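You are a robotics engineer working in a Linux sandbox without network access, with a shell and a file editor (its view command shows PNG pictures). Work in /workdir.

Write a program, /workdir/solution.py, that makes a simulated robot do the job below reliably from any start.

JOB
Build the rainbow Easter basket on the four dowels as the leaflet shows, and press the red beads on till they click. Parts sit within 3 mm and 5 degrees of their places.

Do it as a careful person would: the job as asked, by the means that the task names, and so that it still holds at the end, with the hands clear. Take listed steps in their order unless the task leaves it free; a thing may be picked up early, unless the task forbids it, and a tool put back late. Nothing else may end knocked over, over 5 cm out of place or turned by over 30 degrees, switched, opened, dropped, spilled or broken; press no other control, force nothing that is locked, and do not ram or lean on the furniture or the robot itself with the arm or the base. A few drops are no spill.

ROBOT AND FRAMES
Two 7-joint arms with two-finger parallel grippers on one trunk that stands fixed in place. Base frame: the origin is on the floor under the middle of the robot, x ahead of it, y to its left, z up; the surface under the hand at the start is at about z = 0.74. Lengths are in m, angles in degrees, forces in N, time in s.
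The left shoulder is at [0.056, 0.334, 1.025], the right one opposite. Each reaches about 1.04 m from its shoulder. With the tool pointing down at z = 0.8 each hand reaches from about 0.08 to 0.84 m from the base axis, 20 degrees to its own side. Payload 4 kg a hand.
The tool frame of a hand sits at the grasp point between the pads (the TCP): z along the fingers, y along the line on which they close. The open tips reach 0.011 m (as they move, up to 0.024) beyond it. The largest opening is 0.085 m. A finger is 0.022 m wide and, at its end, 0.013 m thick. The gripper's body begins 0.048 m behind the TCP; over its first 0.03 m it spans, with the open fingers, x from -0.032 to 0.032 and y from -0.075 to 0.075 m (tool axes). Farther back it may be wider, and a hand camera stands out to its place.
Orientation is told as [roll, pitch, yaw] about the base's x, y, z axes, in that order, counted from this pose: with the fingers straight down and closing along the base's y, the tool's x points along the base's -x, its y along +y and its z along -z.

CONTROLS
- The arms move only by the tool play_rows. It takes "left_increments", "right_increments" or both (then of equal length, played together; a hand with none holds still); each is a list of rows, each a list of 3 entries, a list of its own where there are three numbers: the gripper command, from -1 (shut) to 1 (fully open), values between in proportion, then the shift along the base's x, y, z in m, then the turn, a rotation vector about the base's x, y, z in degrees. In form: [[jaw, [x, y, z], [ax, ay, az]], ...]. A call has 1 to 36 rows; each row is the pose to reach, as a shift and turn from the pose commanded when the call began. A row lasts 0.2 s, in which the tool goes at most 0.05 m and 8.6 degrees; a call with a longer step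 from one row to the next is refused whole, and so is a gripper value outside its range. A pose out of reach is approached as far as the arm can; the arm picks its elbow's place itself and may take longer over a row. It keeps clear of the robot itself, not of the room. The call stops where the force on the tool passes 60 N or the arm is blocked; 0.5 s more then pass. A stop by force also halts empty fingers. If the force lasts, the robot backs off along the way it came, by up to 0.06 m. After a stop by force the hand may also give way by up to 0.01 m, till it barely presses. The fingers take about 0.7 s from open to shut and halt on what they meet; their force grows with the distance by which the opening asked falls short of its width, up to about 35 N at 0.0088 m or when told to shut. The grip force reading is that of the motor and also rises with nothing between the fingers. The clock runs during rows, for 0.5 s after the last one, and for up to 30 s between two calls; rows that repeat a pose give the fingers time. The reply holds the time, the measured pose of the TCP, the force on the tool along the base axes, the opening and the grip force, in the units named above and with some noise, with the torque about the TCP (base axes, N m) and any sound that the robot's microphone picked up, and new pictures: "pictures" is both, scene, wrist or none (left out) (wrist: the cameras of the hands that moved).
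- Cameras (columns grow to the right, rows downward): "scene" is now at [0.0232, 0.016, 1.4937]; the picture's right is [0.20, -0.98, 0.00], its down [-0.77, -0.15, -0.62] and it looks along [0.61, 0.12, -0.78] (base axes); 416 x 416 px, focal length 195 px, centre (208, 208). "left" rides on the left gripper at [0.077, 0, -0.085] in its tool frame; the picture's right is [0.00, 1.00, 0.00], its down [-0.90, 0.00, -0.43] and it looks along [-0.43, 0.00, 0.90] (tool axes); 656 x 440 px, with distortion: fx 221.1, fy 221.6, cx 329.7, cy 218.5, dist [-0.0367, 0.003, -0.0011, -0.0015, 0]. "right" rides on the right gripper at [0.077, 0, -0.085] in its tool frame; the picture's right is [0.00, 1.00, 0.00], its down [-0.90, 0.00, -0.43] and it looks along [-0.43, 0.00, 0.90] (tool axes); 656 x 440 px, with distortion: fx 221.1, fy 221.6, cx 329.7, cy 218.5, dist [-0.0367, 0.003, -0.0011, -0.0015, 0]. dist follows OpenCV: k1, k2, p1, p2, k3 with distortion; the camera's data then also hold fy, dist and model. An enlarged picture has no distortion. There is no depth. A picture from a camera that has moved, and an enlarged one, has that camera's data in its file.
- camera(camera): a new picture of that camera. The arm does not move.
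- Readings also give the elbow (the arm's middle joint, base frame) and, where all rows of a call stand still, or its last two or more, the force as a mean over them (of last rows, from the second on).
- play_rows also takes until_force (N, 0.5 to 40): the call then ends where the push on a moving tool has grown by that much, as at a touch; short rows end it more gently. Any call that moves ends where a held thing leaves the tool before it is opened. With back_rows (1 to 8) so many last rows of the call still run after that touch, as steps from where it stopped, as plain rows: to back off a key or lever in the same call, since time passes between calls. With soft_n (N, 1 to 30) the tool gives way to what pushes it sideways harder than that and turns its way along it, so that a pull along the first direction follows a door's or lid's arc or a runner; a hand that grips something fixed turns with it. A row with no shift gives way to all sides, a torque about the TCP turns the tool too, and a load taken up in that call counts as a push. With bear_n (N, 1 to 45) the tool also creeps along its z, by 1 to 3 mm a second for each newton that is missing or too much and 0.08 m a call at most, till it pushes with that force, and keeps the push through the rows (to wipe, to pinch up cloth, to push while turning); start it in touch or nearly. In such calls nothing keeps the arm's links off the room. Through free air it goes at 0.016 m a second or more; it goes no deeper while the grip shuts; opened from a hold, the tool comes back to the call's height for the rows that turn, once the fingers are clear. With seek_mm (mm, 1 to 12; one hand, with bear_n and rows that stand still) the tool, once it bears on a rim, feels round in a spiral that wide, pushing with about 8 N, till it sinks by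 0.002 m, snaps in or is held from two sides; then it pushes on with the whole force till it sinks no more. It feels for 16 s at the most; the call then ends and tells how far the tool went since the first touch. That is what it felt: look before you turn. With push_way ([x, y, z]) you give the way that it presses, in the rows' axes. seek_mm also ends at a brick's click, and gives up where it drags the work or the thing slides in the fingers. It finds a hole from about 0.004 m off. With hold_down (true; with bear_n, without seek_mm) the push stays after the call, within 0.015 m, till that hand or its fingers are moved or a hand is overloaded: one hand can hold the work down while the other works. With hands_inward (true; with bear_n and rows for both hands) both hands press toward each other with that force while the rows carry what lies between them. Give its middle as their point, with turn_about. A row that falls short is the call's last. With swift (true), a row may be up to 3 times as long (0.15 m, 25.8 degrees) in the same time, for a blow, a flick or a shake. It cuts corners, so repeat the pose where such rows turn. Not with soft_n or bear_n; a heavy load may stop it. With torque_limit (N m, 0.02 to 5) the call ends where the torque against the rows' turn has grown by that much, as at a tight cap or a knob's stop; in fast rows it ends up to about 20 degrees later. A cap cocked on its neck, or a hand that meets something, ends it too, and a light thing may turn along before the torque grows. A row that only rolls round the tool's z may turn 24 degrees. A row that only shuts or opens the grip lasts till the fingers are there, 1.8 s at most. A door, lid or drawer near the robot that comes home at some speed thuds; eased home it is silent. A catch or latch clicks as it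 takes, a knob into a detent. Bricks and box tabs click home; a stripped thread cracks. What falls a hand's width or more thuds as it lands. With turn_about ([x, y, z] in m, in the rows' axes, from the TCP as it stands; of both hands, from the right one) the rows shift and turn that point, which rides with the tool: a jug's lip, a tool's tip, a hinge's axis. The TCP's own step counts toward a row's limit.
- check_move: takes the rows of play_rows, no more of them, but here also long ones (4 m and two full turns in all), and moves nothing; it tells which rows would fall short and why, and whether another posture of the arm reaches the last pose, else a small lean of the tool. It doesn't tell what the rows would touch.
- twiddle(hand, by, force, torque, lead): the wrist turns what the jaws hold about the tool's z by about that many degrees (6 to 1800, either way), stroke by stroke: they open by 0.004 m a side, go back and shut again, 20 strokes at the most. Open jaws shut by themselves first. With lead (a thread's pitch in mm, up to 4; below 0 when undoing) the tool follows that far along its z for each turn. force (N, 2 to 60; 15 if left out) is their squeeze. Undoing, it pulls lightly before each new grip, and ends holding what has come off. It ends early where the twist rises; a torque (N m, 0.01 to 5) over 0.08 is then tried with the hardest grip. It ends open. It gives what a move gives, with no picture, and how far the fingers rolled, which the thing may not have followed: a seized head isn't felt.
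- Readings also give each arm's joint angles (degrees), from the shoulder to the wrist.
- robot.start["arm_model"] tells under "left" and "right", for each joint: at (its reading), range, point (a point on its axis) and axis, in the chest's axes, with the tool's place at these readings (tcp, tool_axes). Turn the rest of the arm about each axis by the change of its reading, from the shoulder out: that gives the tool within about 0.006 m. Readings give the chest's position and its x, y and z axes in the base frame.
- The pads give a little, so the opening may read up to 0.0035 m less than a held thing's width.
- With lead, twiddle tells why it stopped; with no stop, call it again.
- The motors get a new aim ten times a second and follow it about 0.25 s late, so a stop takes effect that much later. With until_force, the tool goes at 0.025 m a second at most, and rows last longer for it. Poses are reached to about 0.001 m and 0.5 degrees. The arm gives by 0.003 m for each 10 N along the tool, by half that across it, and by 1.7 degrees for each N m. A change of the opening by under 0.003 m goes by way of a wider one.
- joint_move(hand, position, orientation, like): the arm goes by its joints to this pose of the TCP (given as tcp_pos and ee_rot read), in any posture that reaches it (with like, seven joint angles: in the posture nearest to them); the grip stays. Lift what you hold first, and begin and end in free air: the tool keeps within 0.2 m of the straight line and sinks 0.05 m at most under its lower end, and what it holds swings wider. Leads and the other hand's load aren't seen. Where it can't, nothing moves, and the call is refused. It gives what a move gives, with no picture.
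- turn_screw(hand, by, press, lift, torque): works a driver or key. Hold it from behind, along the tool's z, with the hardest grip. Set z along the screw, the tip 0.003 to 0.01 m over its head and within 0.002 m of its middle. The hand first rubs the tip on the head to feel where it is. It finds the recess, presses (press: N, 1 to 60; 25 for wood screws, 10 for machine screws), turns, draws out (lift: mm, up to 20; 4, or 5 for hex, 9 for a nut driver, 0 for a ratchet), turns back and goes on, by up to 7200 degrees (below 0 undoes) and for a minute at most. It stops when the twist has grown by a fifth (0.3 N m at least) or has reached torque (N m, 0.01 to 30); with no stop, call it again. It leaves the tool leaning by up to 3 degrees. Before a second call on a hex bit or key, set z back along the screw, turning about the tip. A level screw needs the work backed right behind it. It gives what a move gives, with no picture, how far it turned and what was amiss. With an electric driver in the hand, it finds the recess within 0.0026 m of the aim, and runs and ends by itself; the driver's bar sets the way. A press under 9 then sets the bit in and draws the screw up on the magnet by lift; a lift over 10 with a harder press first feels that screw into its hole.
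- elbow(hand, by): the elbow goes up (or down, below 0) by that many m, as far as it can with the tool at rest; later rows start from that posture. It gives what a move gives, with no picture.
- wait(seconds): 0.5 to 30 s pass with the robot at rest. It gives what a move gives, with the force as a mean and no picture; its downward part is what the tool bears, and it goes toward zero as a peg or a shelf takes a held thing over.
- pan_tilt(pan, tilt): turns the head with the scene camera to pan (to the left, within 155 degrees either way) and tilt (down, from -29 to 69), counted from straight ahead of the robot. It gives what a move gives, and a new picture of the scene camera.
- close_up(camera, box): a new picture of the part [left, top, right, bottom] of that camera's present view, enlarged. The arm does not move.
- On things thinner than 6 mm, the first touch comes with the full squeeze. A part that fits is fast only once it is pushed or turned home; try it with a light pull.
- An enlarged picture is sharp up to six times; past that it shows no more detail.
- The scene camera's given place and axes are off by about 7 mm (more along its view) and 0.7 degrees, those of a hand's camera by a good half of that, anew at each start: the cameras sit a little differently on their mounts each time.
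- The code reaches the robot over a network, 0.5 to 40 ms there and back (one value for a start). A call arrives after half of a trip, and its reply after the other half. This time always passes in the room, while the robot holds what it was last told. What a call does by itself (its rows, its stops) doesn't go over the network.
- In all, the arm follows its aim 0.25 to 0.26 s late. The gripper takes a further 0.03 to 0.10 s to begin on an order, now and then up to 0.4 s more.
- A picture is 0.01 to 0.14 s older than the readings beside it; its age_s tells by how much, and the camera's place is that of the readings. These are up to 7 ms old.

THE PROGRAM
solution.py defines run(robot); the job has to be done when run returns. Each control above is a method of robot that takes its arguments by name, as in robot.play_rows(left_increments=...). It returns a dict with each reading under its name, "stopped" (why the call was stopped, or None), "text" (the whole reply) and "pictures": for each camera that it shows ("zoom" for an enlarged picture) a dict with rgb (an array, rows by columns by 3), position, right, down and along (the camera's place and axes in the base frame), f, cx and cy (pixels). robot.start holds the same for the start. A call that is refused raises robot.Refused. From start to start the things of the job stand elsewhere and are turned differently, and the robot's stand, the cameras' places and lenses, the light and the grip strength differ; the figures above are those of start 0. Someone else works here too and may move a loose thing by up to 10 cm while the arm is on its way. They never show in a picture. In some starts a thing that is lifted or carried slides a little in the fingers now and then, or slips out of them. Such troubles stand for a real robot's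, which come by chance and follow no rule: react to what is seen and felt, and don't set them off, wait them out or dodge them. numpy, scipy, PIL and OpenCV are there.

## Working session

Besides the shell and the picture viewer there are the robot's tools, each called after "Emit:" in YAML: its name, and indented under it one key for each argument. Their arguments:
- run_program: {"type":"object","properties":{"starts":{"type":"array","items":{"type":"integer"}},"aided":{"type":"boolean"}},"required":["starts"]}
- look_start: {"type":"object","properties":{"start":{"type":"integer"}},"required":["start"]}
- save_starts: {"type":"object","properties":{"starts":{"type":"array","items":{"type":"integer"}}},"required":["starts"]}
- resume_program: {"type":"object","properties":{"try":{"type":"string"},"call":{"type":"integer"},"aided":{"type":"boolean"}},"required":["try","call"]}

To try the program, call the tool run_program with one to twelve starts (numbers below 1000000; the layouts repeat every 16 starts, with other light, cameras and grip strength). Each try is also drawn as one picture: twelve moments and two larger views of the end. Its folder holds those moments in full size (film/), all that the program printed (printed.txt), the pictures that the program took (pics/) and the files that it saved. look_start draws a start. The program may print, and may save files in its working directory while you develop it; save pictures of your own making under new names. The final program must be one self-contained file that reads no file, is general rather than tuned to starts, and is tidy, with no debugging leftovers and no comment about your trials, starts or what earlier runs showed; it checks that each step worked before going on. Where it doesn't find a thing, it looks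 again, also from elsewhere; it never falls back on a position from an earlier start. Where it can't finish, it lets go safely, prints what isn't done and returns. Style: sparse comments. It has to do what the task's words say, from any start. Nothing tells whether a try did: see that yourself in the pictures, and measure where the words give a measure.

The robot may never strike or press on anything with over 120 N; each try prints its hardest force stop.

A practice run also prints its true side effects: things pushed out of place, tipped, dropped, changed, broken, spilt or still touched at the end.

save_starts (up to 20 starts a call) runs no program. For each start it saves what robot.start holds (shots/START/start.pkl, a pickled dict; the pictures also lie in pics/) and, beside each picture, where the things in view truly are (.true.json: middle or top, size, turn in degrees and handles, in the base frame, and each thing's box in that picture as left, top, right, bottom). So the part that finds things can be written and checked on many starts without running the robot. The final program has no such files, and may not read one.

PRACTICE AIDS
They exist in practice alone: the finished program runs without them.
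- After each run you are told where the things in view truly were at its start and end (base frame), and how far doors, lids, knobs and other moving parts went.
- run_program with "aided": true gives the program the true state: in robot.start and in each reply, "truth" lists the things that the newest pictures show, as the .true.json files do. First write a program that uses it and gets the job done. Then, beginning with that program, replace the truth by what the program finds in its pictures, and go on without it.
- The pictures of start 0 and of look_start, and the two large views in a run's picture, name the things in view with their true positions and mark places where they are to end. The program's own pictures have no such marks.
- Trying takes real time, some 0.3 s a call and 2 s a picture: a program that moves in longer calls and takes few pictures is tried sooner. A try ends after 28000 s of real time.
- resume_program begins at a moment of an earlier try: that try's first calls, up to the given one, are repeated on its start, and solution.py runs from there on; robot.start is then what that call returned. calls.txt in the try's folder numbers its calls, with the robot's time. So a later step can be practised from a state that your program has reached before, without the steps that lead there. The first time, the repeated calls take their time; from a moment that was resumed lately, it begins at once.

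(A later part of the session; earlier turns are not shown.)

```bash
cd /workdir && cat src/c_vision.py src/d_arm.py
```

```text
# ---------------------------------------------------------------- pictures

SHADES = {"wood": (170, 135, 97), "white": (200, 196, 192), "red": (190, 52, 48), "purple": (140, 95, 175),
          "blue": (78, 130, 186), "green": (88, 150, 74), "yellow": (215, 182, 56), "orange": (225, 134, 62),
          "pink": (215, 136, 166)}


def chroma(rgb):
    """Hue and saturation as a complex number."""
    r, g, b = np.moveaxis(np.asarray(rgb, np.float32), -1, 0)
    return (r - (g + b) / 2 + 0.866j * (g - b)) / (np.maximum(np.maximum(r, g), b) + 8)


def unlikeness(rgb, shade):
    """How far the pixels' chroma is from a shade's, allowing for glare that has cut off their red."""
    gap = np.abs(chroma(rgb) - chroma(shade))
    glaring = rgb[..., 0] > 250
    for glare in (0, 45):
        rest = rgb[glaring] - glare
        rest[:, 0] = np.clip(rest[:, 1] * shade[0] / (shade[1] + 1e-6), rest[:, 0], 340 - glare)
        gap[glaring] = np.minimum(gap[glaring], np.abs(chroma(rest) - chroma(shade)))
    return gap


def likeness(rgb, colour, shades=SHADES):
    """From 0 to 1: how much nearer these pixels are to a colour than to any other."""
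    near = unlikeness(rgb, shades[colour])
    rival = np.min([unlikeness(rgb, shade) for name, shade in shades.items() if name != colour], axis=0)
    lit = np.clip((rgb.max(-1) - (45 if colour == "white" else 15)) / 25, 0, 1)
    return np.clip(0.5 + 1.5 * (rival - near) / (rival + near + 1e-6), 0, 1) * lit


def balanced(rgb):
    """The picture under light in which the wood has its usual shade."""
    rgb = np.asarray(rgb, np.float32)
    c = chroma(rgb)
    wood = (np.abs(np.angle(c, deg=True) - 31) < 14) & (np.abs(np.abs(c) - 0.37) < 0.17)
    wood &= np.abs(rgb[..., 0] - 150) < 100
    if wood.mean() < 0.05:
        return rgb
    gain = SHADES["wood"] / np.median(rgb[wood], axis=0)
    return rgb * (gain / gain[0]).astype(np.float32)


class View:
    """A picture of a hand's camera."""

    def __init__(self, picture, arm):
        self.picture, self.arm, self.tool, self.width = picture, arm, arm.T.copy(), arm.width
        axes = np.array([picture["right"], picture["down"], picture["along"]]).T
        self.nominal = pose(picture["position"], Rotation.from_matrix(axes).as_matrix())
        self.size = np.array(picture["rgb"].shape[1::-1])

    @cached_property
    def rgb(self):
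        return balanced(self.picture["rgb"])

    @property
    def eye(self):
        return place(self.nominal, self.arm.mount[:3, 3])

    def project(self, points):
        p = self.picture
        local = place(inverse(self.nominal @ self.arm.mount), points)
        depth = np.maximum(local[..., 2], 0.005)
        x, y = local[..., 0] / depth, local[..., 1] / depth
        if "dist" in p:
            k1, k2, p1, p2, k3 = p["dist"]
            r = np.minimum(x * x + y * y, 4)
            k = 1 + r * (k1 + r * (k2 + r * k3)) + 2 * (p1 * y + p2 * x) * (r < 4)
            x, y = x * k + p2 * r, y * k + p1 * r
        return np.stack([p["f"] * x + p["cx"] - 0.5, p.get("fy", p["f"]) * y + p["cy"] - 0.5], -1)

    def scale(self, points):
        """Pixels per metre at these points."""
        return self.picture["f"] / np.maximum(place(inverse(self.nominal), points)[..., 2], 0.02)

    def mask(self, ground, coats):
        """A mask on which convex things are painted in turn, each with its value, and last the gripper."""
        mask = np.full(self.size[::-1], ground, np.uint8)
        palm = box((-0.032, 0.032), (-0.04, 0.04), (-0.085, -0.07))
        links = [box((-0.018, 0.018), (s * self.width / 2, s * 0.066), (-0.075, -0.045)) for s in (1, -1)]
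        gripper = [(place(self.tool, corners(b)), 0) for b in finger_boxes(self.width) + links + [palm]]
        for hull, value in coats + gripper:
            uv = np.clip(self.project(hull), -5000, 5000)
            cv2.fillConvexPoly(mask, cv2.convexHull(np.round(uv).astype(np.int32)), value)
        return cv2.erode(mask, np.ones((5, 5), np.uint8), borderValue=0)

    def free(self, hulls=()):
        """A mask of the pixels that neither the gripper nor these convex things cover."""
        return self.mask(1, [(hull, 0) for hull in hulls])


def sample(image, uv):
    uv = np.atleast_3d(np.asarray(uv, np.float32).T).T if np.ndim(uv) == 2 else uv.astype(np.float32)
    return cv2.remap(image, np.ascontiguousarray(uv), None, cv2.INTER_LINEAR)


# ---------------------------------------------------------------- finding parts

class Plan:
    """The table as seen from above, put together from views."""
    CELL = 0.002

    def __init__(self, views, middle, half, z=BOARD + 0.004, hidden=()):
        self.grid = self.cells(middle, half, z)
        self.rgb = np.zeros(self.grid.shape, np.float32)
        best = np.zeros(self.grid.shape[:2])
        for view in views:
            uv, ray = view.project(self.grid), view.eye - self.grid
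            worth = sample(view.free(hidden), uv) * ray[..., 2] ** 2 / np.linalg.norm(ray, axis=-1) ** 3
            self.rgb[worth > best] = sample(view.rgb, uv)[worth > best]
            best = np.maximum(best, worth)

    @classmethod
    def cells(cls, middle, half, z):
        x, y = (m + cls.CELL * np.arange(-int(h / cls.CELL), int(h / cls.CELL) + 1) for m, h in zip(middle, half))
        return np.stack(np.broadcast_arrays(x[None, :], y[:, None], z), -1)

    @classmethod
    @cache
    def stencil(cls, kind, yaw):
        zones = kind.pattern(cls.cells((0, 0), (kind.extent,) * 2, 0) @ turn(yaw * UP))
        return sum(weight * zone / zone.sum() for weight, zone in zones).astype(np.float32)

    def find(self, kind, colour, least=0.5):
        """Likely parts of this kind and colour, best first, each with the share of wood round it."""
        member = likeness(self.rgb, colour).astype(np.float32)
        score, best = np.full(member.shape, -1, np.float32), np.zeros(member.shape)
        for yaw in kind.yaws:
            match = cv2.filter2D(member, -1, self.stencil(kind, yaw), borderType=cv2.BORDER_CONSTANT)
            best[match > score] = yaw
            score = np.maximum(score, match)
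        found = []
        while len(found) < 8 and score.max() > least:
            cell = np.unravel_index(score.argmax(), score.shape)
            part = kind(colour, level(self.grid[cell], best[cell]))
            near = tuple(slice(max(i - 60, 0), i + 60) for i in cell)
            gap = distance(part.T, kind.boxes[kind.footprint], self.grid[near])
            part.setting = likeness(self.rgb[near][(gap > 0.006) & (gap < 0.03)], "wood").mean()
            score[near][gap < (0.06 if kind is Hoop else 0.009)] = -1
            found.append(part)
        return found


def likely_poses(part, views, middle, things, board):
    """How a part may lie near the middle, going by the points in space that the views agree to be of its colour.

    Pixels count half where a known thing, or the room beyond the board, may account for them."""
    coats = [(place(thing.T, piece), int(shade != part.colour)) for thing in things for shade, piece in thing.outlines]
    coats = sorted([(board, 1)] + coats, key=lambda coat: coat[0][:, 2].max())
    maps = [likeness(view.rgb, part.colour) * (1 + view.mask(0, coats)) / 2 for view in views]

    def votes(points):
        return sum(sample(image, view.project(points)) for image, view in zip(maps, views))

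    cells = np.vstack([Plan.cells(middle, (0.17, 0.17), z)[::2, ::2] for z in np.arange(TABLE, TABLE + 0.2, 0.004)])
    tally = votes(cells)
    points = cells[tally > max(0.7 * tally.max(), 2.2)]
    guesses = part.guesses(points) if len(points) > 10 else []
    return sorted(guesses, key=lambda T: -votes(place(T, part.skin())).mean())[:8]


# ---------------------------------------------------------------- measuring parts

def silhouette(view, T, piece):
    """Points along the outline of a convex piece, and the outline's direction at each."""
    ring = cv2.convexHull(view.project(place(T, piece)).astype(np.float32), returnPoints=False)[:, 0]
    loop = piece[np.r_[ring, ring[0]]]
    steps = np.diff(loop, axis=0)
    run = np.r_[0, np.cumsum(np.linalg.norm(steps, axis=1) + 1e-9)]
    # Short sides count for more than their length: they alone fix a slat lengthwise.
    worth = np.r_[0, np.cumsum(np.minimum(np.diff(run), 0.02 + 0.25 * np.diff(run)))]
    at = np.interp((np.arange(60) + 0.5) / 60 * worth[-1], worth, run)
    index = np.searchsorted(run, at) - 1
    return loop[index] + (at - run[index])[:, None] * unit(steps[index]), unit(steps[index])


def edge_marks(view, free, T, points, along, reach, inside):
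    """Looks across an expected outline for the real one; inside rates colours as on its inner side."""
    world = place(T, points)
    uv = view.project(world)
    tangent = unit(view.project(place(T, points + 1e-4 * along)) - uv)
    normal = np.c_[tangent[:, 1], -tangent[:, 0]]
    scale = view.scale(world)
    span = np.maximum(reach * scale, 1.5)
    steps = np.arange(-np.ceil(span.max()) - 5, np.ceil(span.max()) + 5.1, 0.5)
    track = uv[:, None] + steps[:, None] * normal[:, None]
    profile = sample(view.rgb, track)
    rating = inside(profile)
    drop = (rating[:, :-8] - rating[:, 8:]) * (sample(free, track)[:, 4:-4] > 0)
    favour = np.exp(-0.5 * (steps[4:-4] / span[:, None]) ** 2) * (np.abs(steps[4:-4]) <= span[:, None] + 1)
    rows = np.arange(len(uv))
    peak = np.argmax(drop * favour, axis=1)
    found = drop[rows, peak] * (favour[rows, peak] > 0) > 0.35
    # The edge lies where the colour is halfway between its two sides.
    window = profile[rows[:, None], np.clip(peak[:, None] + np.arange(-1, 10), 0, len(steps) - 1)]
    change = window[:, -1] - window[:, 0]
    share = np.einsum("ijk,ik->ij", window - window[:, :1], change) / ((change ** 2).sum(1, keepdims=True) + 1e-6)
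    offset = steps[peak + 4] + 0.5 * (5.5 - np.clip(share, 0, 1).sum(1))
    shown = sample(free, uv)[0] > 0
    keep = shown & found
    return dict(view=view, points=points[keep], uv=(uv + offset[:, None] * normal)[keep], normal=normal[keep],
                scale=scale[keep], shown=shown.sum())


def shade_at(view, free, uv, colour):
    """The shade that a colour has at these pixels."""
    shades = sample(view.rgb, uv)[0]
    shades = shades[(unlikeness(shades, SHADES[colour]) < 0.2) & (sample(free, uv)[0] > 0) & (shades.max(-1) > 40)]
    return np.median(shades, axis=0) if len(shades) > 8 else SHADES[colour]


def edges_of(part, T, view):
    for colour, piece in part.outlines:
        points, along = silhouette(view, T, piece)
        keep = points[:, 2] > part.lowest_edge
        if keep.any():
            yield colour, piece.mean(0), points[keep], along[keep]


def screens(part, T, view, things):
    """The boxes of the things that hide some of the part's outline."""
    outline = place(T, np.vstack([part.holes] + [edge[2] for edge in edges_of(part, T, view)])) + 0.003 * UP
    for thing in things:
        there = T if thing is part else thing.T
        start, end = place(inverse(there), outline), place(inverse(there), view.eye)
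        for b in thing.boxes[thing.footprint.stop if thing is part else 0:]:
            cuts = (corners(b)[[0, -1], None] - start) / (end - start + 1e-9)
            if (cuts.min(0).max(1, initial=0) <= cuts.max(0).min(1, initial=1)).any():
                yield place(there, corners(b))


def marks_of(part, T, view, free, reach):
    marks = []
    for colour, middle, points, along in edges_of(part, T, view):
        inner, outer = (view.project(place(T, middle + share * (points - middle))) for share in (0.5, 1.8))
        shades = {**SHADES, colour: shade_at(view, free, inner, colour), "wood": shade_at(view, free, outer, "wood")}
        marks.append(edge_marks(view, free, T, points, along, reach, lambda rgb: likeness(rgb, colour, shades)))
    for hole in part.holes:
        ray = unit(place(inverse(T), view.eye) - hole)
        if abs(ray[2]) < 0.35:
            continue
        middle, rim = hole + np.sign(ray[2]) * part.rest * UP, circle(1, 16)
        face = np.median(sample(view.rgb, view.project(place(T, middle + 0.0065 * rim)))[0], axis=0)

        def differs(rgb):
            return np.clip(np.linalg.norm(rgb - face, axis=-1) / (np.linalg.norm(face) + 1) / 0.3, 0, 1)
        along = -np.sign(ray[2]) * np.cross(UP, rim)
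        marks.append(edge_marks(view, free, T, middle + 0.0036 * rim, along, min(reach, 0.0025), differs))
    return marks


def misses(mark, T):
    """How far, in metres, the edges found lie from the outline."""
    return ((mark["view"].project(place(T, mark["points"])) - mark["uv"]) * mark["normal"]).sum(1) / mark["scale"]


def fit(part, T, views, spread, reach, things, riders=(), arm=None):
    """The pose near T at which the part's outline meets the edges in the views, and the share of it that does.

    spread is how far T may be off: along the part's axes in mm, about them in degrees. The things may hide the
    part, and the riders move with it. Given an arm, the seat of its camera is fitted too."""
    def moved(x):
        if arm:
            arm.mount = pose(x[6:9] * 0.004, turn(x[9:] * 0.6))
        return T @ pose(x[:3] * spread[:3] / 1000, turn(x[3:6] * spread[3:]))

    def residuals(x):
        guess = moved(x)
        off = np.concatenate([np.zeros(0)] + [misses(mark, guess) for mark in marks]) / (0.25 * reach)
        return np.r_[np.sign(off) * np.sqrt(np.log1p(off ** 2)), x * 0.0005 / (0.25 * reach)]

    x = np.zeros(12 if arm else 6)
    members = [(member, inverse(part.T) @ member.T) for member in (part, *riders)]
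    sights = [(member, seat, view, view.free(screens(member, T @ seat, view, things)))
              for member, seat in members for view in views]
    for reach in np.geomspace(reach, 0.0012, 5):
        marks = [dict(mark, points=place(seat, mark["points"])) for member, seat, view, free in sights
                 for mark in marks_of(member, moved(x) @ seat, view, free, reach) if mark["shown"]]
        x = least_squares(residuals, x, max_nfev=8).x
    best = moved(x)
    hits = sum(np.exp(-0.5 * (misses(mark, best) * np.minimum(mark["scale"], 1600)) ** 2).sum() for mark in marks)
    return best, hits / max(sum(mark["shown"] for mark in marks), 20 * len(views))


def bead_axes(views, middle):
    """How a bead is turned, going by its dark hole and by the flat round that, which cuts its outline."""
    ways = [turn(yaw * UP) @ turn([0, tilt, 0]) for tilt in (0, *range(50, 181, 6)) for yaw in range(0, 360, 6)]
    mouths, score = -np.array(ways)[:, :, 2], 0
    for view in views:
        ray, free = unit(view.eye - middle), view.free()
        facing, hole, cap = mouths @ ray, *(view.project(middle + r * mouths) for r in (Bead.rest, 0.009))
        light = sample(view.rgb, hole)[0, :, 0]
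        dark = np.clip(2 - 2.5 * light / np.median(light), 0, 1)
        cut = np.clip(np.abs(np.angle(chroma(sample(view.rgb, cap)[0]), deg=True)) / 10 - 1, 0, 1)
        signs = np.where(facing > 0.3, dark, cut) - 0.4
        score += signs * (facing > -0.3) * sample(free, hole)[0]
    return ways[np.argmax(score)]


def best_fit(part, guesses, views, things):
    fits = [(part.T, 0)]
    for T in guesses:
        fits.append(fit(part, T, views, part.spread, 0.01, things))
        if fits[-1][1] > 0.82:
            break
    T, quality = max(fits, key=lambda f: f[1])
    return T @ tilted(180 if isinstance(part, Slat) and T[2, 2] < 0 else 0, 0), quality


# ---------------------------------------------------------------- arms

class Arm:
    UPPER, FOREARM, WRIST = 0.421, 0.316, 0.31
    NEAREST, FARTHEST, ACROSS, BERTH = 0.262, 0.722, 80, 0.19

    def __init__(self, robot, side):
        self.robot, self.side = robot, side
        self.sign = 1 if side == "left" else -1
        self.shoulder = np.array([0.056, 0.334 * self.sign, 1.025])
        self.mount = np.eye(4)
        self.held = self.hold = self.source = None
        self.parked = self.clicked = False
        self.read(robot.start)
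        self.aim, self.opening = self.T.copy(), OPEN
        self.first = View(robot.start["pictures"][side], self)

    def read(self, reply):
        def value(name):
            return np.array(reply[f"{self.side}_{name}"], float)
        axes = Rotation.from_euler("xyz", value("ee_rot"), degrees=True).as_matrix() @ DOWNWARD
        self.T = pose(value("tcp_pos"), axes)
        self.force, self.width = value("wrist_force"), float(value("gripper_width"))
        self.joints = value("joint angles")
        self.clicked |= "snap" in reply["text"]
        if self.held:
            self.held.T = self.T @ self.hold

    @property
    def position(self):
        return self.T[:3, 3]

    def points(self, T):
        """The corners of the hand and of what it holds, with the tool at T."""
        points = [corners(b) for b in hand_boxes(self.opening)]
        if self.held:
            points += [place(self.hold, corners(b)) for b in self.held.boxes]
        return place(T, np.vstack(points))

    def room(self, T, cloud):
        """How far the hand and what it holds are from these points, with the tool at T."""
        held = distance(T @ self.hold, self.held.boxes, cloud).min(initial=1.0) if self.held else 1.0
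        return min(clearance(T, max(self.opening, self.width), cloud), held)

    def holds_on_edge(self):
        return isinstance(self.held, Slat) and self.held.laid(self.hold)[2, 2] < 0.57

    def polar(self, position):
        d = position[:2] - self.shoulder[:2]
        return np.hypot(*d), np.degrees(np.arctan2(d[1], d[0]))

    def easy_yaw(self, position):
        """The tool yaw that leaves the last joint in the middle of its range."""
        return self.polar(position)[1] + 180 * self.sign

    def twist(self, T):
        return wrap(tool_yaw(T) - self.easy_yaw(self.wrist(T)))

    def wrist(self, T):
        return T[:3, 3] - self.WRIST * T[:3, 2]

    def stretch(self, T):
        return np.linalg.norm(self.wrist(T) - self.shoulder)

    def cramped(self, T):
        """Whether the arm would fold up, or its upper part stand nearly upright, where it may flip over."""
        elbow = self.shoulder + self.UPPER * UP
        return self.stretch(T) < self.NEAREST + 0.01 or np.linalg.norm(self.wrist(T) - elbow) < self.FOREARM + 0.04

    def berth(self, T):
        """The level way from the other shoulder to the wrist."""
        return (self.wrist(T) - self.shoulder * [1, -1, 1]) * [1, 1, 0]

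    def strain(self, T):
        """0 for an easy pose, rising toward the arm's limits, and infinite beyond them."""
        stretch, across, twist = self.stretch(T), -self.sign * self.polar(self.wrist(T))[1], abs(self.twist(T))
        if not self.NEAREST <= stretch <= self.FARTHEST or across > self.ACROSS or twist > 130:
            return np.inf
        if np.linalg.norm(self.berth(T)) < self.BERTH:
            return np.inf
        return (twist / 130) ** 2 + max(stretch - 0.66, 0.3 - stretch, 0) * 15 + max(across - 50, 0) / 8

    def effort(self, position):
        """The strain of working at a position with the tool upright."""
        return self.strain(pose(position + 0.02 * UP, tool_axes(self.easy_yaw(position))))

    def leaned(self, T, about=None):
        """T, leaned about a point by as little as brings the wrist within reach."""
        about = T[:3, 3] if about is None else about
        for _ in range(70):
            if self.cramped(T):
                way = about - self.shoulder
            elif self.stretch(T) > self.FARTHEST - 0.005:
                way = self.shoulder - self.wrist(T)
            elif np.linalg.norm(self.berth(T)) < self.BERTH:
                way = self.berth(T)
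            else:
                break
            T = turned_about(T, about, unit(np.cross(UP, way)))
        return T

    def rows(self, poses):
        jaw = float(np.clip(2 * self.opening / OPEN - 1, -1, 1))
        return [[jaw, (T[:3, 3] - self.aim[:3, 3]).tolist(), turn_of(T[:3, :3] @ self.aim[:3, :3].T).tolist()]
                for T in poses]

    def play(self, poses, **options):
        """Moves through the poses; False if the arm was stopped on the way."""
        while poses:
            count = 1
            while count < min(len(poses), 36):
                if np.linalg.norm(turn_of(poses[count][:3, :3] @ self.aim[:3, :3].T)) > 165:
                    break
                count += 1
            batch, poses = poses[:count], poses[count:]
            reply = self.robot.play_rows(**{f"{self.side}_increments": self.rows(batch)}, **options)
            self.read(reply)
            strayed = np.linalg.norm(self.position - batch[-1][:3, 3]) > 0.006
            self.aim = self.T.copy() if reply["stopped"] or strayed or "bear_n" in options else batch[-1].copy()
            if self.held and self.width < 0.005:
                lost, self.held = self.held, None
                raise Trouble(f"the {lost} slipped out of the fingers")
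            if reply["stopped"] or strayed and poses:
                return False
        return True

    def line(self, goal, step=0.04, start=None):
        start = self.aim if start is None else start
        shift = goal[:3, 3] - start[:3, 3]
        swing = turn_of(goal[:3, :3] @ start[:3, :3].T)
        count = int(np.ceil(max(np.linalg.norm(shift) / step, np.linalg.norm(swing) / 8, 1)))
        return [pose(start[:3, 3] + u * shift, turn(u * swing) @ start[:3, :3])
                for u in np.arange(1, count + 1) / count]

    def keeps_clear(self, way, cloud, gap):
        return all(self.room(T, cloud) > gap for a, b in zip(way, way[1:]) for T in self.line(b, 0.014, a))

    def arc(self, start, goal, dodge, step):
        """A way round the shoulder that turns the wrist through the middle of its range."""
        now = -self.sign * self.joints[6]
        ends = []
        for T, twist in ((start, now + wrap(self.twist(start) - now)), (goal, self.twist(goal))):
            radius, bearing = self.polar(self.wrist(T))
            ends.append(np.r_[radius, bearing, T[2, 3], bearing + 180 * self.sign + twist, tool_lean(T)])
        count = int(max(abs(ends[1][3] - ends[0][3]) / 8, np.linalg.norm(goal[:3, 3] - start[:3, 3]) / step)) + 1
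        way = [start]
        for radius, bearing, z, yaw, *lean in np.linspace(ends[0], ends[1], count + 1)[1:-1]:
            axes = tool_axes(yaw, lean)
            x, y, _ = self.shoulder + turn(bearing * UP) @ [radius, 0, 0] + self.WRIST * axes[:, 2]
            way += self.line(dodge(pose((x, y, z), axes)), 0.048, way[-1])
        return way[1:] + self.line(goal, 0.048, way[-1])

    def way_to(self, goal, height, dodge, step):
        """Up to the height, across, and down to the goal."""
        def raised(T):
            return self.leaned(shifted(T, (height - T[2, 3]) * UP)) if T[2, 3] < height - 0.003 else T
        start, over = raised(self.aim), raised(goal)
        return ([] if start is self.aim else self.line(start, step), self.arc(start, over, dodge, step),
                [] if over is goal else self.line(goal, step, over))

    def easy_joints(self):
        bearing = self.polar(self.wrist(self.T))[1]
        return np.array([-self.sign * bearing, 25, 0, 85, 0, 75, -self.sign * self.twist(self.T)])

    def tangled(self):
        """Whether the elbow has strayed far from its place over the line from the shoulder to the wrist."""
        return np.abs(self.joints - self.easy_joints())[::2].max() > 75

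    def untangle(self):
        angles = Rotation.from_matrix(self.T[:3, :3] @ DOWNWARD).as_euler("xyz", degrees=True)
        with suppress(self.robot.Refused):
            self.read(self.robot.joint_move(hand=self.side, position=self.position.tolist(),
                                            orientation=angles.tolist(), like=self.easy_joints().tolist()))
            self.aim = self.T.copy()

    def nudge(self, goal, gain=1.0):
        """A short straight move that corrects what the readings show to be off."""
        error = goal[:3, 3] - self.position
        swing = turn_of(goal[:3, :3] @ self.T[:3, :3].T)
        target = pose(self.aim[:3, 3] + error * [gain, gain, 1], turn(gain * swing) @ self.aim[:3, :3])
        self.play(self.line(target))

    def settle(self, goal, points, within):
        """Corrects the pose till these points of the tool frame stand over their places."""
        for gain in (1, 0.8, 0.8, 0.6, 0.6, 0.6):
            error = place(self.T, points) - place(goal, points)
            if np.linalg.norm(error[:, :2], axis=1).max() < within and np.abs(error[:, 2]).max() < 0.002:
                return
            self.nudge(goal, gain)

    def gap_to(self, goal):
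        return (goal[:3, 3] - self.position) @ goal[:3, 2]

    def shift(self, by, step=0.04, **options):
        return self.play(self.line(shifted(self.aim, by), step), **options)

    def grip(self, opening):
        self.opening = opening
        self.play([self.aim])

    def rest(self):
        self.read(self.robot.wait(seconds=0.5))

    def look(self, points=None, margin=14):
        """A picture, enlarged round the points if any are given."""
        if points is None:
            return View(self.robot.camera(camera=self.side)["pictures"][self.side], self)
        uv = self.first.project(place(self.first.tool @ inverse(self.T), points))
        low = np.clip(uv.min(0) - margin, 0, self.first.size - 60)
        high = np.clip(uv.max(0) + margin, low + 60, self.first.size)
        reply = self.robot.close_up(camera=self.side, box=[*map(int, low), *map(int, high)])
        return View(reply["pictures"]["zoom"], self)
```

```bash
cd /workdir && cat src/e_plan.py
```

```text
# ---------------------------------------------------------------- planning

def clearance(T, opening, cloud):
    """How far a hand at T is from these points, and all of it but the fingertips from the board."""
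    boxes = np.array(hand_boxes(opening))
    lowest = T[2, 3] + (boxes[2:, 0] @ T[2, :3] - boxes[2:, 1] @ np.abs(T[2, :3])).min()
    return min(lowest - BOARD, distance(T, boxes, cloud).min(initial=1.0))


def tightness(gap):
    return np.inf if gap < 0.002 else 250 * max(0.01 - gap, 0)


def misgiving(arm, T, tries):
    """A cost for being like an earlier try."""
    return sum(3 * np.exp(-(np.linalg.norm(turn_of(T[:3, :3] @ tried[:3, :3].T)) / 25) ** 2
                          - (np.linalg.norm(T[:3, 3] - tried[:3, 3]) / 0.03) ** 2)
               for by, tried in tries if by is arm)


def cheapest(options):
    cost, *best = min(options, key=lambda option: option[0])
    return best if cost < np.inf else None


def both_ways(values):
    return sorted({*values, *(-value for value in values)})


class Grasp:
    """A way to hold a part. Its bite is how far the fingertips reach past the points of touch."""

    def __init__(self, part, yaw, roll, pitch, offset, room):
        axes = part.handle @ turn(yaw * UP) @ tilted(roll, pitch)[:3, :3] @ DOWNWARD
        section = part.section(axes, offset)
        _, across, deep = ((section - section.mean(0)) @ axes).T
        self.span = np.ptp(across)
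        self.opening = self.span + room
        outermost = np.array([across > across.max() - 0.003, across < across.min() + 0.003])
        touch = (outermost @ deep / outermost.sum(1)).max()
        T = pose(section.mean(0) - tip_depth(self.span) * axes[:, 2], axes)
        fingers = [place(backed(T, tip_depth(self.opening) - tip_depth(self.span)), corners(b))
                   for b in finger_boxes(self.opening)[:2]]
        floors = [BOARD if section[side * across > 0, 2].max() > BOARD + 0.004 else TABLE for side in (1, -1)]
        sink = min((finger[:, 2].min() - floor - 0.001) / -axes[2, 2] for finger, floor in zip(fingers, floors))
        sink = min(sink, touch + part.bites[2])
        self.T, self.bite = backed(T, -sink), sink - touch
        self.hold = inverse(self.T) @ part.T
        self.sunk_fingers = np.vstack(fingers) if max(floors) == TABLE else None
        askew, tilt = np.degrees([np.arcsin(min(abs(self.hold[1, 2]), 1)), np.arccos(np.clip(-self.hold[2, 2], -1, 1))])
        self.square = askew < 7 and abs(offset) < 0.015 and part.T[2, 2] > 0.9
        self.cost = 300 * (part.bites[2] - self.bite) + 800 * max(part.bites[1] - self.bite, 0)
        self.cost += 0.03 * min(askew, 90 - askew)
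        if isinstance(part, Bead):
            self.cost += 0.12 * tilt * (part.T[2, 2] < 0.9)
        elif self.sunk_fingers is not None and isinstance(part, Slat):
            # It may have to be raked off the board's edge, which takes a finger's corner at the slat's end.
            self.cost += 200 * (max(part.grip_offsets) - abs(offset)) + 0.15 * abs(abs(pitch) - 12)


class Scene:
    """Where everything is, and how a hand can get at it."""

    def __init__(self, arms):
        self.arms = arms
        self.base = self.leaflet = self.area = None
        self.loose, self.lost, self.built = [], [], []

    def things(self, but=None):
        return [thing for thing in (self.base, self.leaflet, *self.loose, *self.built) if thing not in (None, but)]

    def cloud(self, near, but=None, above=0.0, within=0.14):
        points = np.vstack([place(thing.T, thing.skin()) for thing in self.things(but)])
        reach = within + 2 * np.maximum(points[:, 2] - BOARD - 0.01, 0)
        return points[(np.linalg.norm(points[:, :2] - near[:2], axis=1) < reach) & (points[:, 2] > above)]

    def tall_hulls(self):
        return [hull for thing in self.things() if thing.points()[:, 2].max() > BOARD + 0.02 for hull in thing.hulls()]

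    def move_base(self, T):
        for part in self.built:
            part.T = T @ inverse(self.base.T) @ part.T
        self.base.T = T

    def inside(self, points):
        """How far the points lie within the area over which the parts were spread, which is about the board."""
        return (self.area[1] - np.abs(points[..., :2] - self.area[0])).min(-1)

    def rise(self, part, seat):
        """How far above its seat a part just meets the tips of the dowels."""
        return DOWEL - seat[2, 3] + part.rest

    def sits_on(self, part, T, seat):
        """Whether a part at T is on this seat, whichever way round."""
        places = place(self.base.T @ seat, part.holes if len(part.holes) else [[0, 0, 0]])
        return cKDTree(places).query(place(T, part.holes if len(part.holes) else [[0, 0, 0]]))[0].max() < 0.004

    def seating(self, arm, part, hold, seat):
        """The cost of the best way for this arm to seat a part so held, and the part's pose there on the base."""
        there = self.base.T @ seat
        cloud = self.cloud(there[:3, 3], part, there[2, 3] - part.rest + 0.003, 0.08)
        options = []
        for spin in part.spins:
            T = there @ level((0, 0, 0), spin) @ inverse(hold)
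            strain = max(arm.strain(T), arm.strain(shifted(T, (self.rise(part, seat) + 0.01) * UP)))
            options.append((strain, spin, T))
        best = np.inf, None
        for cost, spin, T in sorted(options, key=lambda option: option[0]):
            if cost < best[0]:
                cost += tightness(clearance(T, WIDE + 0.012, cloud))
            if cost < best[0]:
                best = cost, seat @ level((0, 0, 0), spin)
        return best

    def grasp(self, part, seat):
        """The best way, if any, to take a part: straight to its seat if that can be done, or else to a better place."""
        cloud = self.cloud(part.position, part, part.points()[:, 2].min() + 0.001)
        variations = map(both_ways, (part.grip_rolls, part.grip_pitches, part.grip_offsets))
        styles = itertools.product(part.grip_yaws, *variations, (0.014, 0.009, 0.005))
        styles = [(0.02 * abs(roll) + 0.04 * abs(pitch) + 25 * abs(offset) + 12000 * (0.014 - room) ** 2,
                   yaw, roll, pitch, offset, room) for yaw, roll, pitch, offset, room in styles]
        least, best, seatings = np.inf, (None, None, False), {}
        for prior, *style in sorted(styles):
            if prior >= least:
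                break
            grasp = Grasp(part, *style)
            if grasp.bite < part.bites[0]:
                continue
            prior += grasp.cost
            if grasp.sunk_fingers is not None:
                prior += 150 * max(self.inside(grasp.sunk_fingers).max() - self.inside(part.position) + 0.005, 0)
            for arm in self.arms:
                cost = prior + arm.strain(grasp.T) + misgiving(arm, grasp.T, part.failed)
                if cost < least:
                    cost += tightness(min(clearance(backed(grasp.T, by), grasp.opening, cloud) for by in (0, 0.03)))
                if cost >= least:
                    continue
                key = arm, *np.round(grasp.hold[:3, 2:], 3).flat
                if key not in seatings:
                    fit_to_seat = grasp.square and grasp.bite >= part.bites[1]
                    seatings[key] = self.seating(arm, part, grasp.hold, seat)[0] if fit_to_seat else np.inf
                cost += min(seatings[key], 5)
                if cost < least:
                    least, best = cost, (arm, grasp, seatings[key] < 5)
        return best

    def way_out(self, part, cloud):
        """A short way that brings a hemmed-in part into the open."""
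        others, skin = cKDTree(cloud), place(part.T, part.skin())

        def gap(way):
            return distance(shifted(part.T, way), part.boxes, cloud).min(initial=1.0)

        def freedom(way):
            outward = np.linalg.norm(part.position + way - self.base.position) if isinstance(part, Bead) else 0
            return np.minimum(others.query(skin + way)[0], 0.025).mean() + outward

        ways = [way for way in place(level((0, 0, 0), yaw_of(part.T)), circle(0.025, 12))
                if min(gap(way / 2), gap(way)) > min(gap(0 * way), 0) - 0.002]
        return max(ways, key=freedom, default=None)

    def drag(self, part):
        """The best arm, if any, to drag a part, the pose of its shut fingers on the part, and the way."""
        cloud = self.cloud(part.position, part, part.points()[:, 2].min() + 0.002)
        way, skin, options = self.way_out(part, cloud), place(part.T, part.skin()), []
        if way is None or isinstance(part, Hoop):
            return None
        for yaw, lean, ahead, offset in itertools.product(range(0, 360, 90), (0, 15, 30), (0, 0.007),
                                                          both_ways(part.grip_offsets[::2])):
            axes = tool_axes(yaw_of(part.T) + yaw, lean * unit(np.cross(UP, way)))
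            T = pose(place(part.T, [offset, 0, 0]) + ahead * unit(way), axes)
            tips = place(T, np.vstack([corners(b) for b in finger_boxes(0)[:2]]))
            lowest = tips[tips[:, 2] < tips[:, 2].min() + 0.001].mean(0)
            top = skin[np.linalg.norm(skin[:, :2] - T[:2, 3], axis=1) < 0.013, 2].max()
            T = shifted(T, np.r_[T[:2, 3], top] - lowest)
            room = min(clearance(P, 0, cloud) for P in (backed(T, 0.03), T, shifted(T, way / 2), shifted(T, way)))
            cost = tightness(room) + 0.04 * lean + 60 * ahead + 25 * abs(offset)
            options += [(cost + arm.strain(T) + misgiving(arm, T, part.dragged), arm, T, way) for arm in self.arms]
        return cheapest(options)

    def shove(self, part):
        """The best arm, if any, to push a slumped slat up on the board, the pose of its shut fingers, and the way."""
        inward = unit(np.cross(UP, part.T[:3, 0]))
        inward *= np.sign(inward[:2] @ (self.area[0] - part.position[:2]))
        section = part.section(None, np.clip(-0.8 * part.T[2, 0], -0.04, 0.04))
        edge = section[np.argmin(section @ inward)]
        spot = np.r_[edge[:2], max(edge[2] - 0.005, TABLE + 0.002)] - 0.014 * inward
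        cloud, options = self.cloud(spot, part), []
        for yaw, lean in itertools.product((90, 270), both_ways((0, 10))):
            axes = tool_axes(yaw_of(part.T) + yaw, lean * part.T[:3, 0])
            T = backed(pose(spot, axes), tip_depth(0))
            room = min(clearance(P, 0, cloud) for P in (backed(T, 0.03), T, shifted(T, 0.024 * inward + 0.01 * UP)))
            options += [(tightness(room) + 0.2 * abs(lean) + arm.strain(T), arm, T, inward) for arm in self.arms]
        return cheapest(options)

    def free_spot(self, arm, seat):
        """A tool pose that lays the held part on a free piece of the board, from where it can be seated."""
        part = arm.held
        grip = part.laid(arm.hold) @ inverse(arm.hold)
        grip = shifted(grip, -arm.points(grip)[:, 2].min() * UP)
        openings = [WIDE + 0.012] + ([OPEN] if arm.holds_on_edge() else [])
        flat = type(part)(part.colour, pose((BOARD + part.rest) * UP))
        regrasps = [Grasp(flat, yaw, 0, 0, 0, 0.014) for yaw in (0, 180)]
        onward = {other: min(self.seating(other, part, regrasps[0].hold, seat)[0], 5) for other in self.arms}
        cloud = self.cloud(self.base.position, part, within=1.0)
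        taken = cKDTree(cloud[:, :2])
        spots = Plan.cells(*self.area, BOARD)[::8, ::8].reshape(-1, 3)
        ease = np.min([[other.effort(spot) + onward[other] for spot in spots] for other in self.arms], axis=0)
        way = np.linalg.norm(spots - (self.base.T @ seat)[:3, 3], axis=1)
        way += 4 * np.linalg.norm(spots - part.position, axis=1)
        options = []
        for yaw in range(0, 360, 15):
            outline = spots[:, None] + place(level((0, 0, 0), yaw), part.skin()[::max(len(part.skin()) // 25, 1)])
            gap = taken.query(outline[..., :2], distance_upper_bound=0.04)[0].min(1)
            costs = way + 150 * np.maximum(0.035 - gap, 0) + 80 * np.maximum(0.07 - self.inside(outline).min(1), 0)
            options += [(cost + least, cost, yaw, *spot) for least, cost, spot, g in zip(ease, costs, spots, gap)
                        if g > 0.008]
        least, best = np.inf, None
        for bound, cost, yaw, *spot in sorted(options):
            if bound >= least:
                break
            T = level(spot, yaw) @ grip
            cost += arm.strain(T)
            if cost < least:
                cost += tightness(min(clearance(T, opening, cloud) for opening in openings) - 0.004)
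            if cost < least:
                tools = [level((*spot[:2], 0), yaw) @ grasp.T for grasp in regrasps]
                cost += min(tightness(clearance(tool, regrasps[0].opening, cloud) - 0.006)
                            + min(other.strain(tool) + onward[other] for other in self.arms) for tool in tools)
            if cost < least:
                least, best = cost, T
        return best
```

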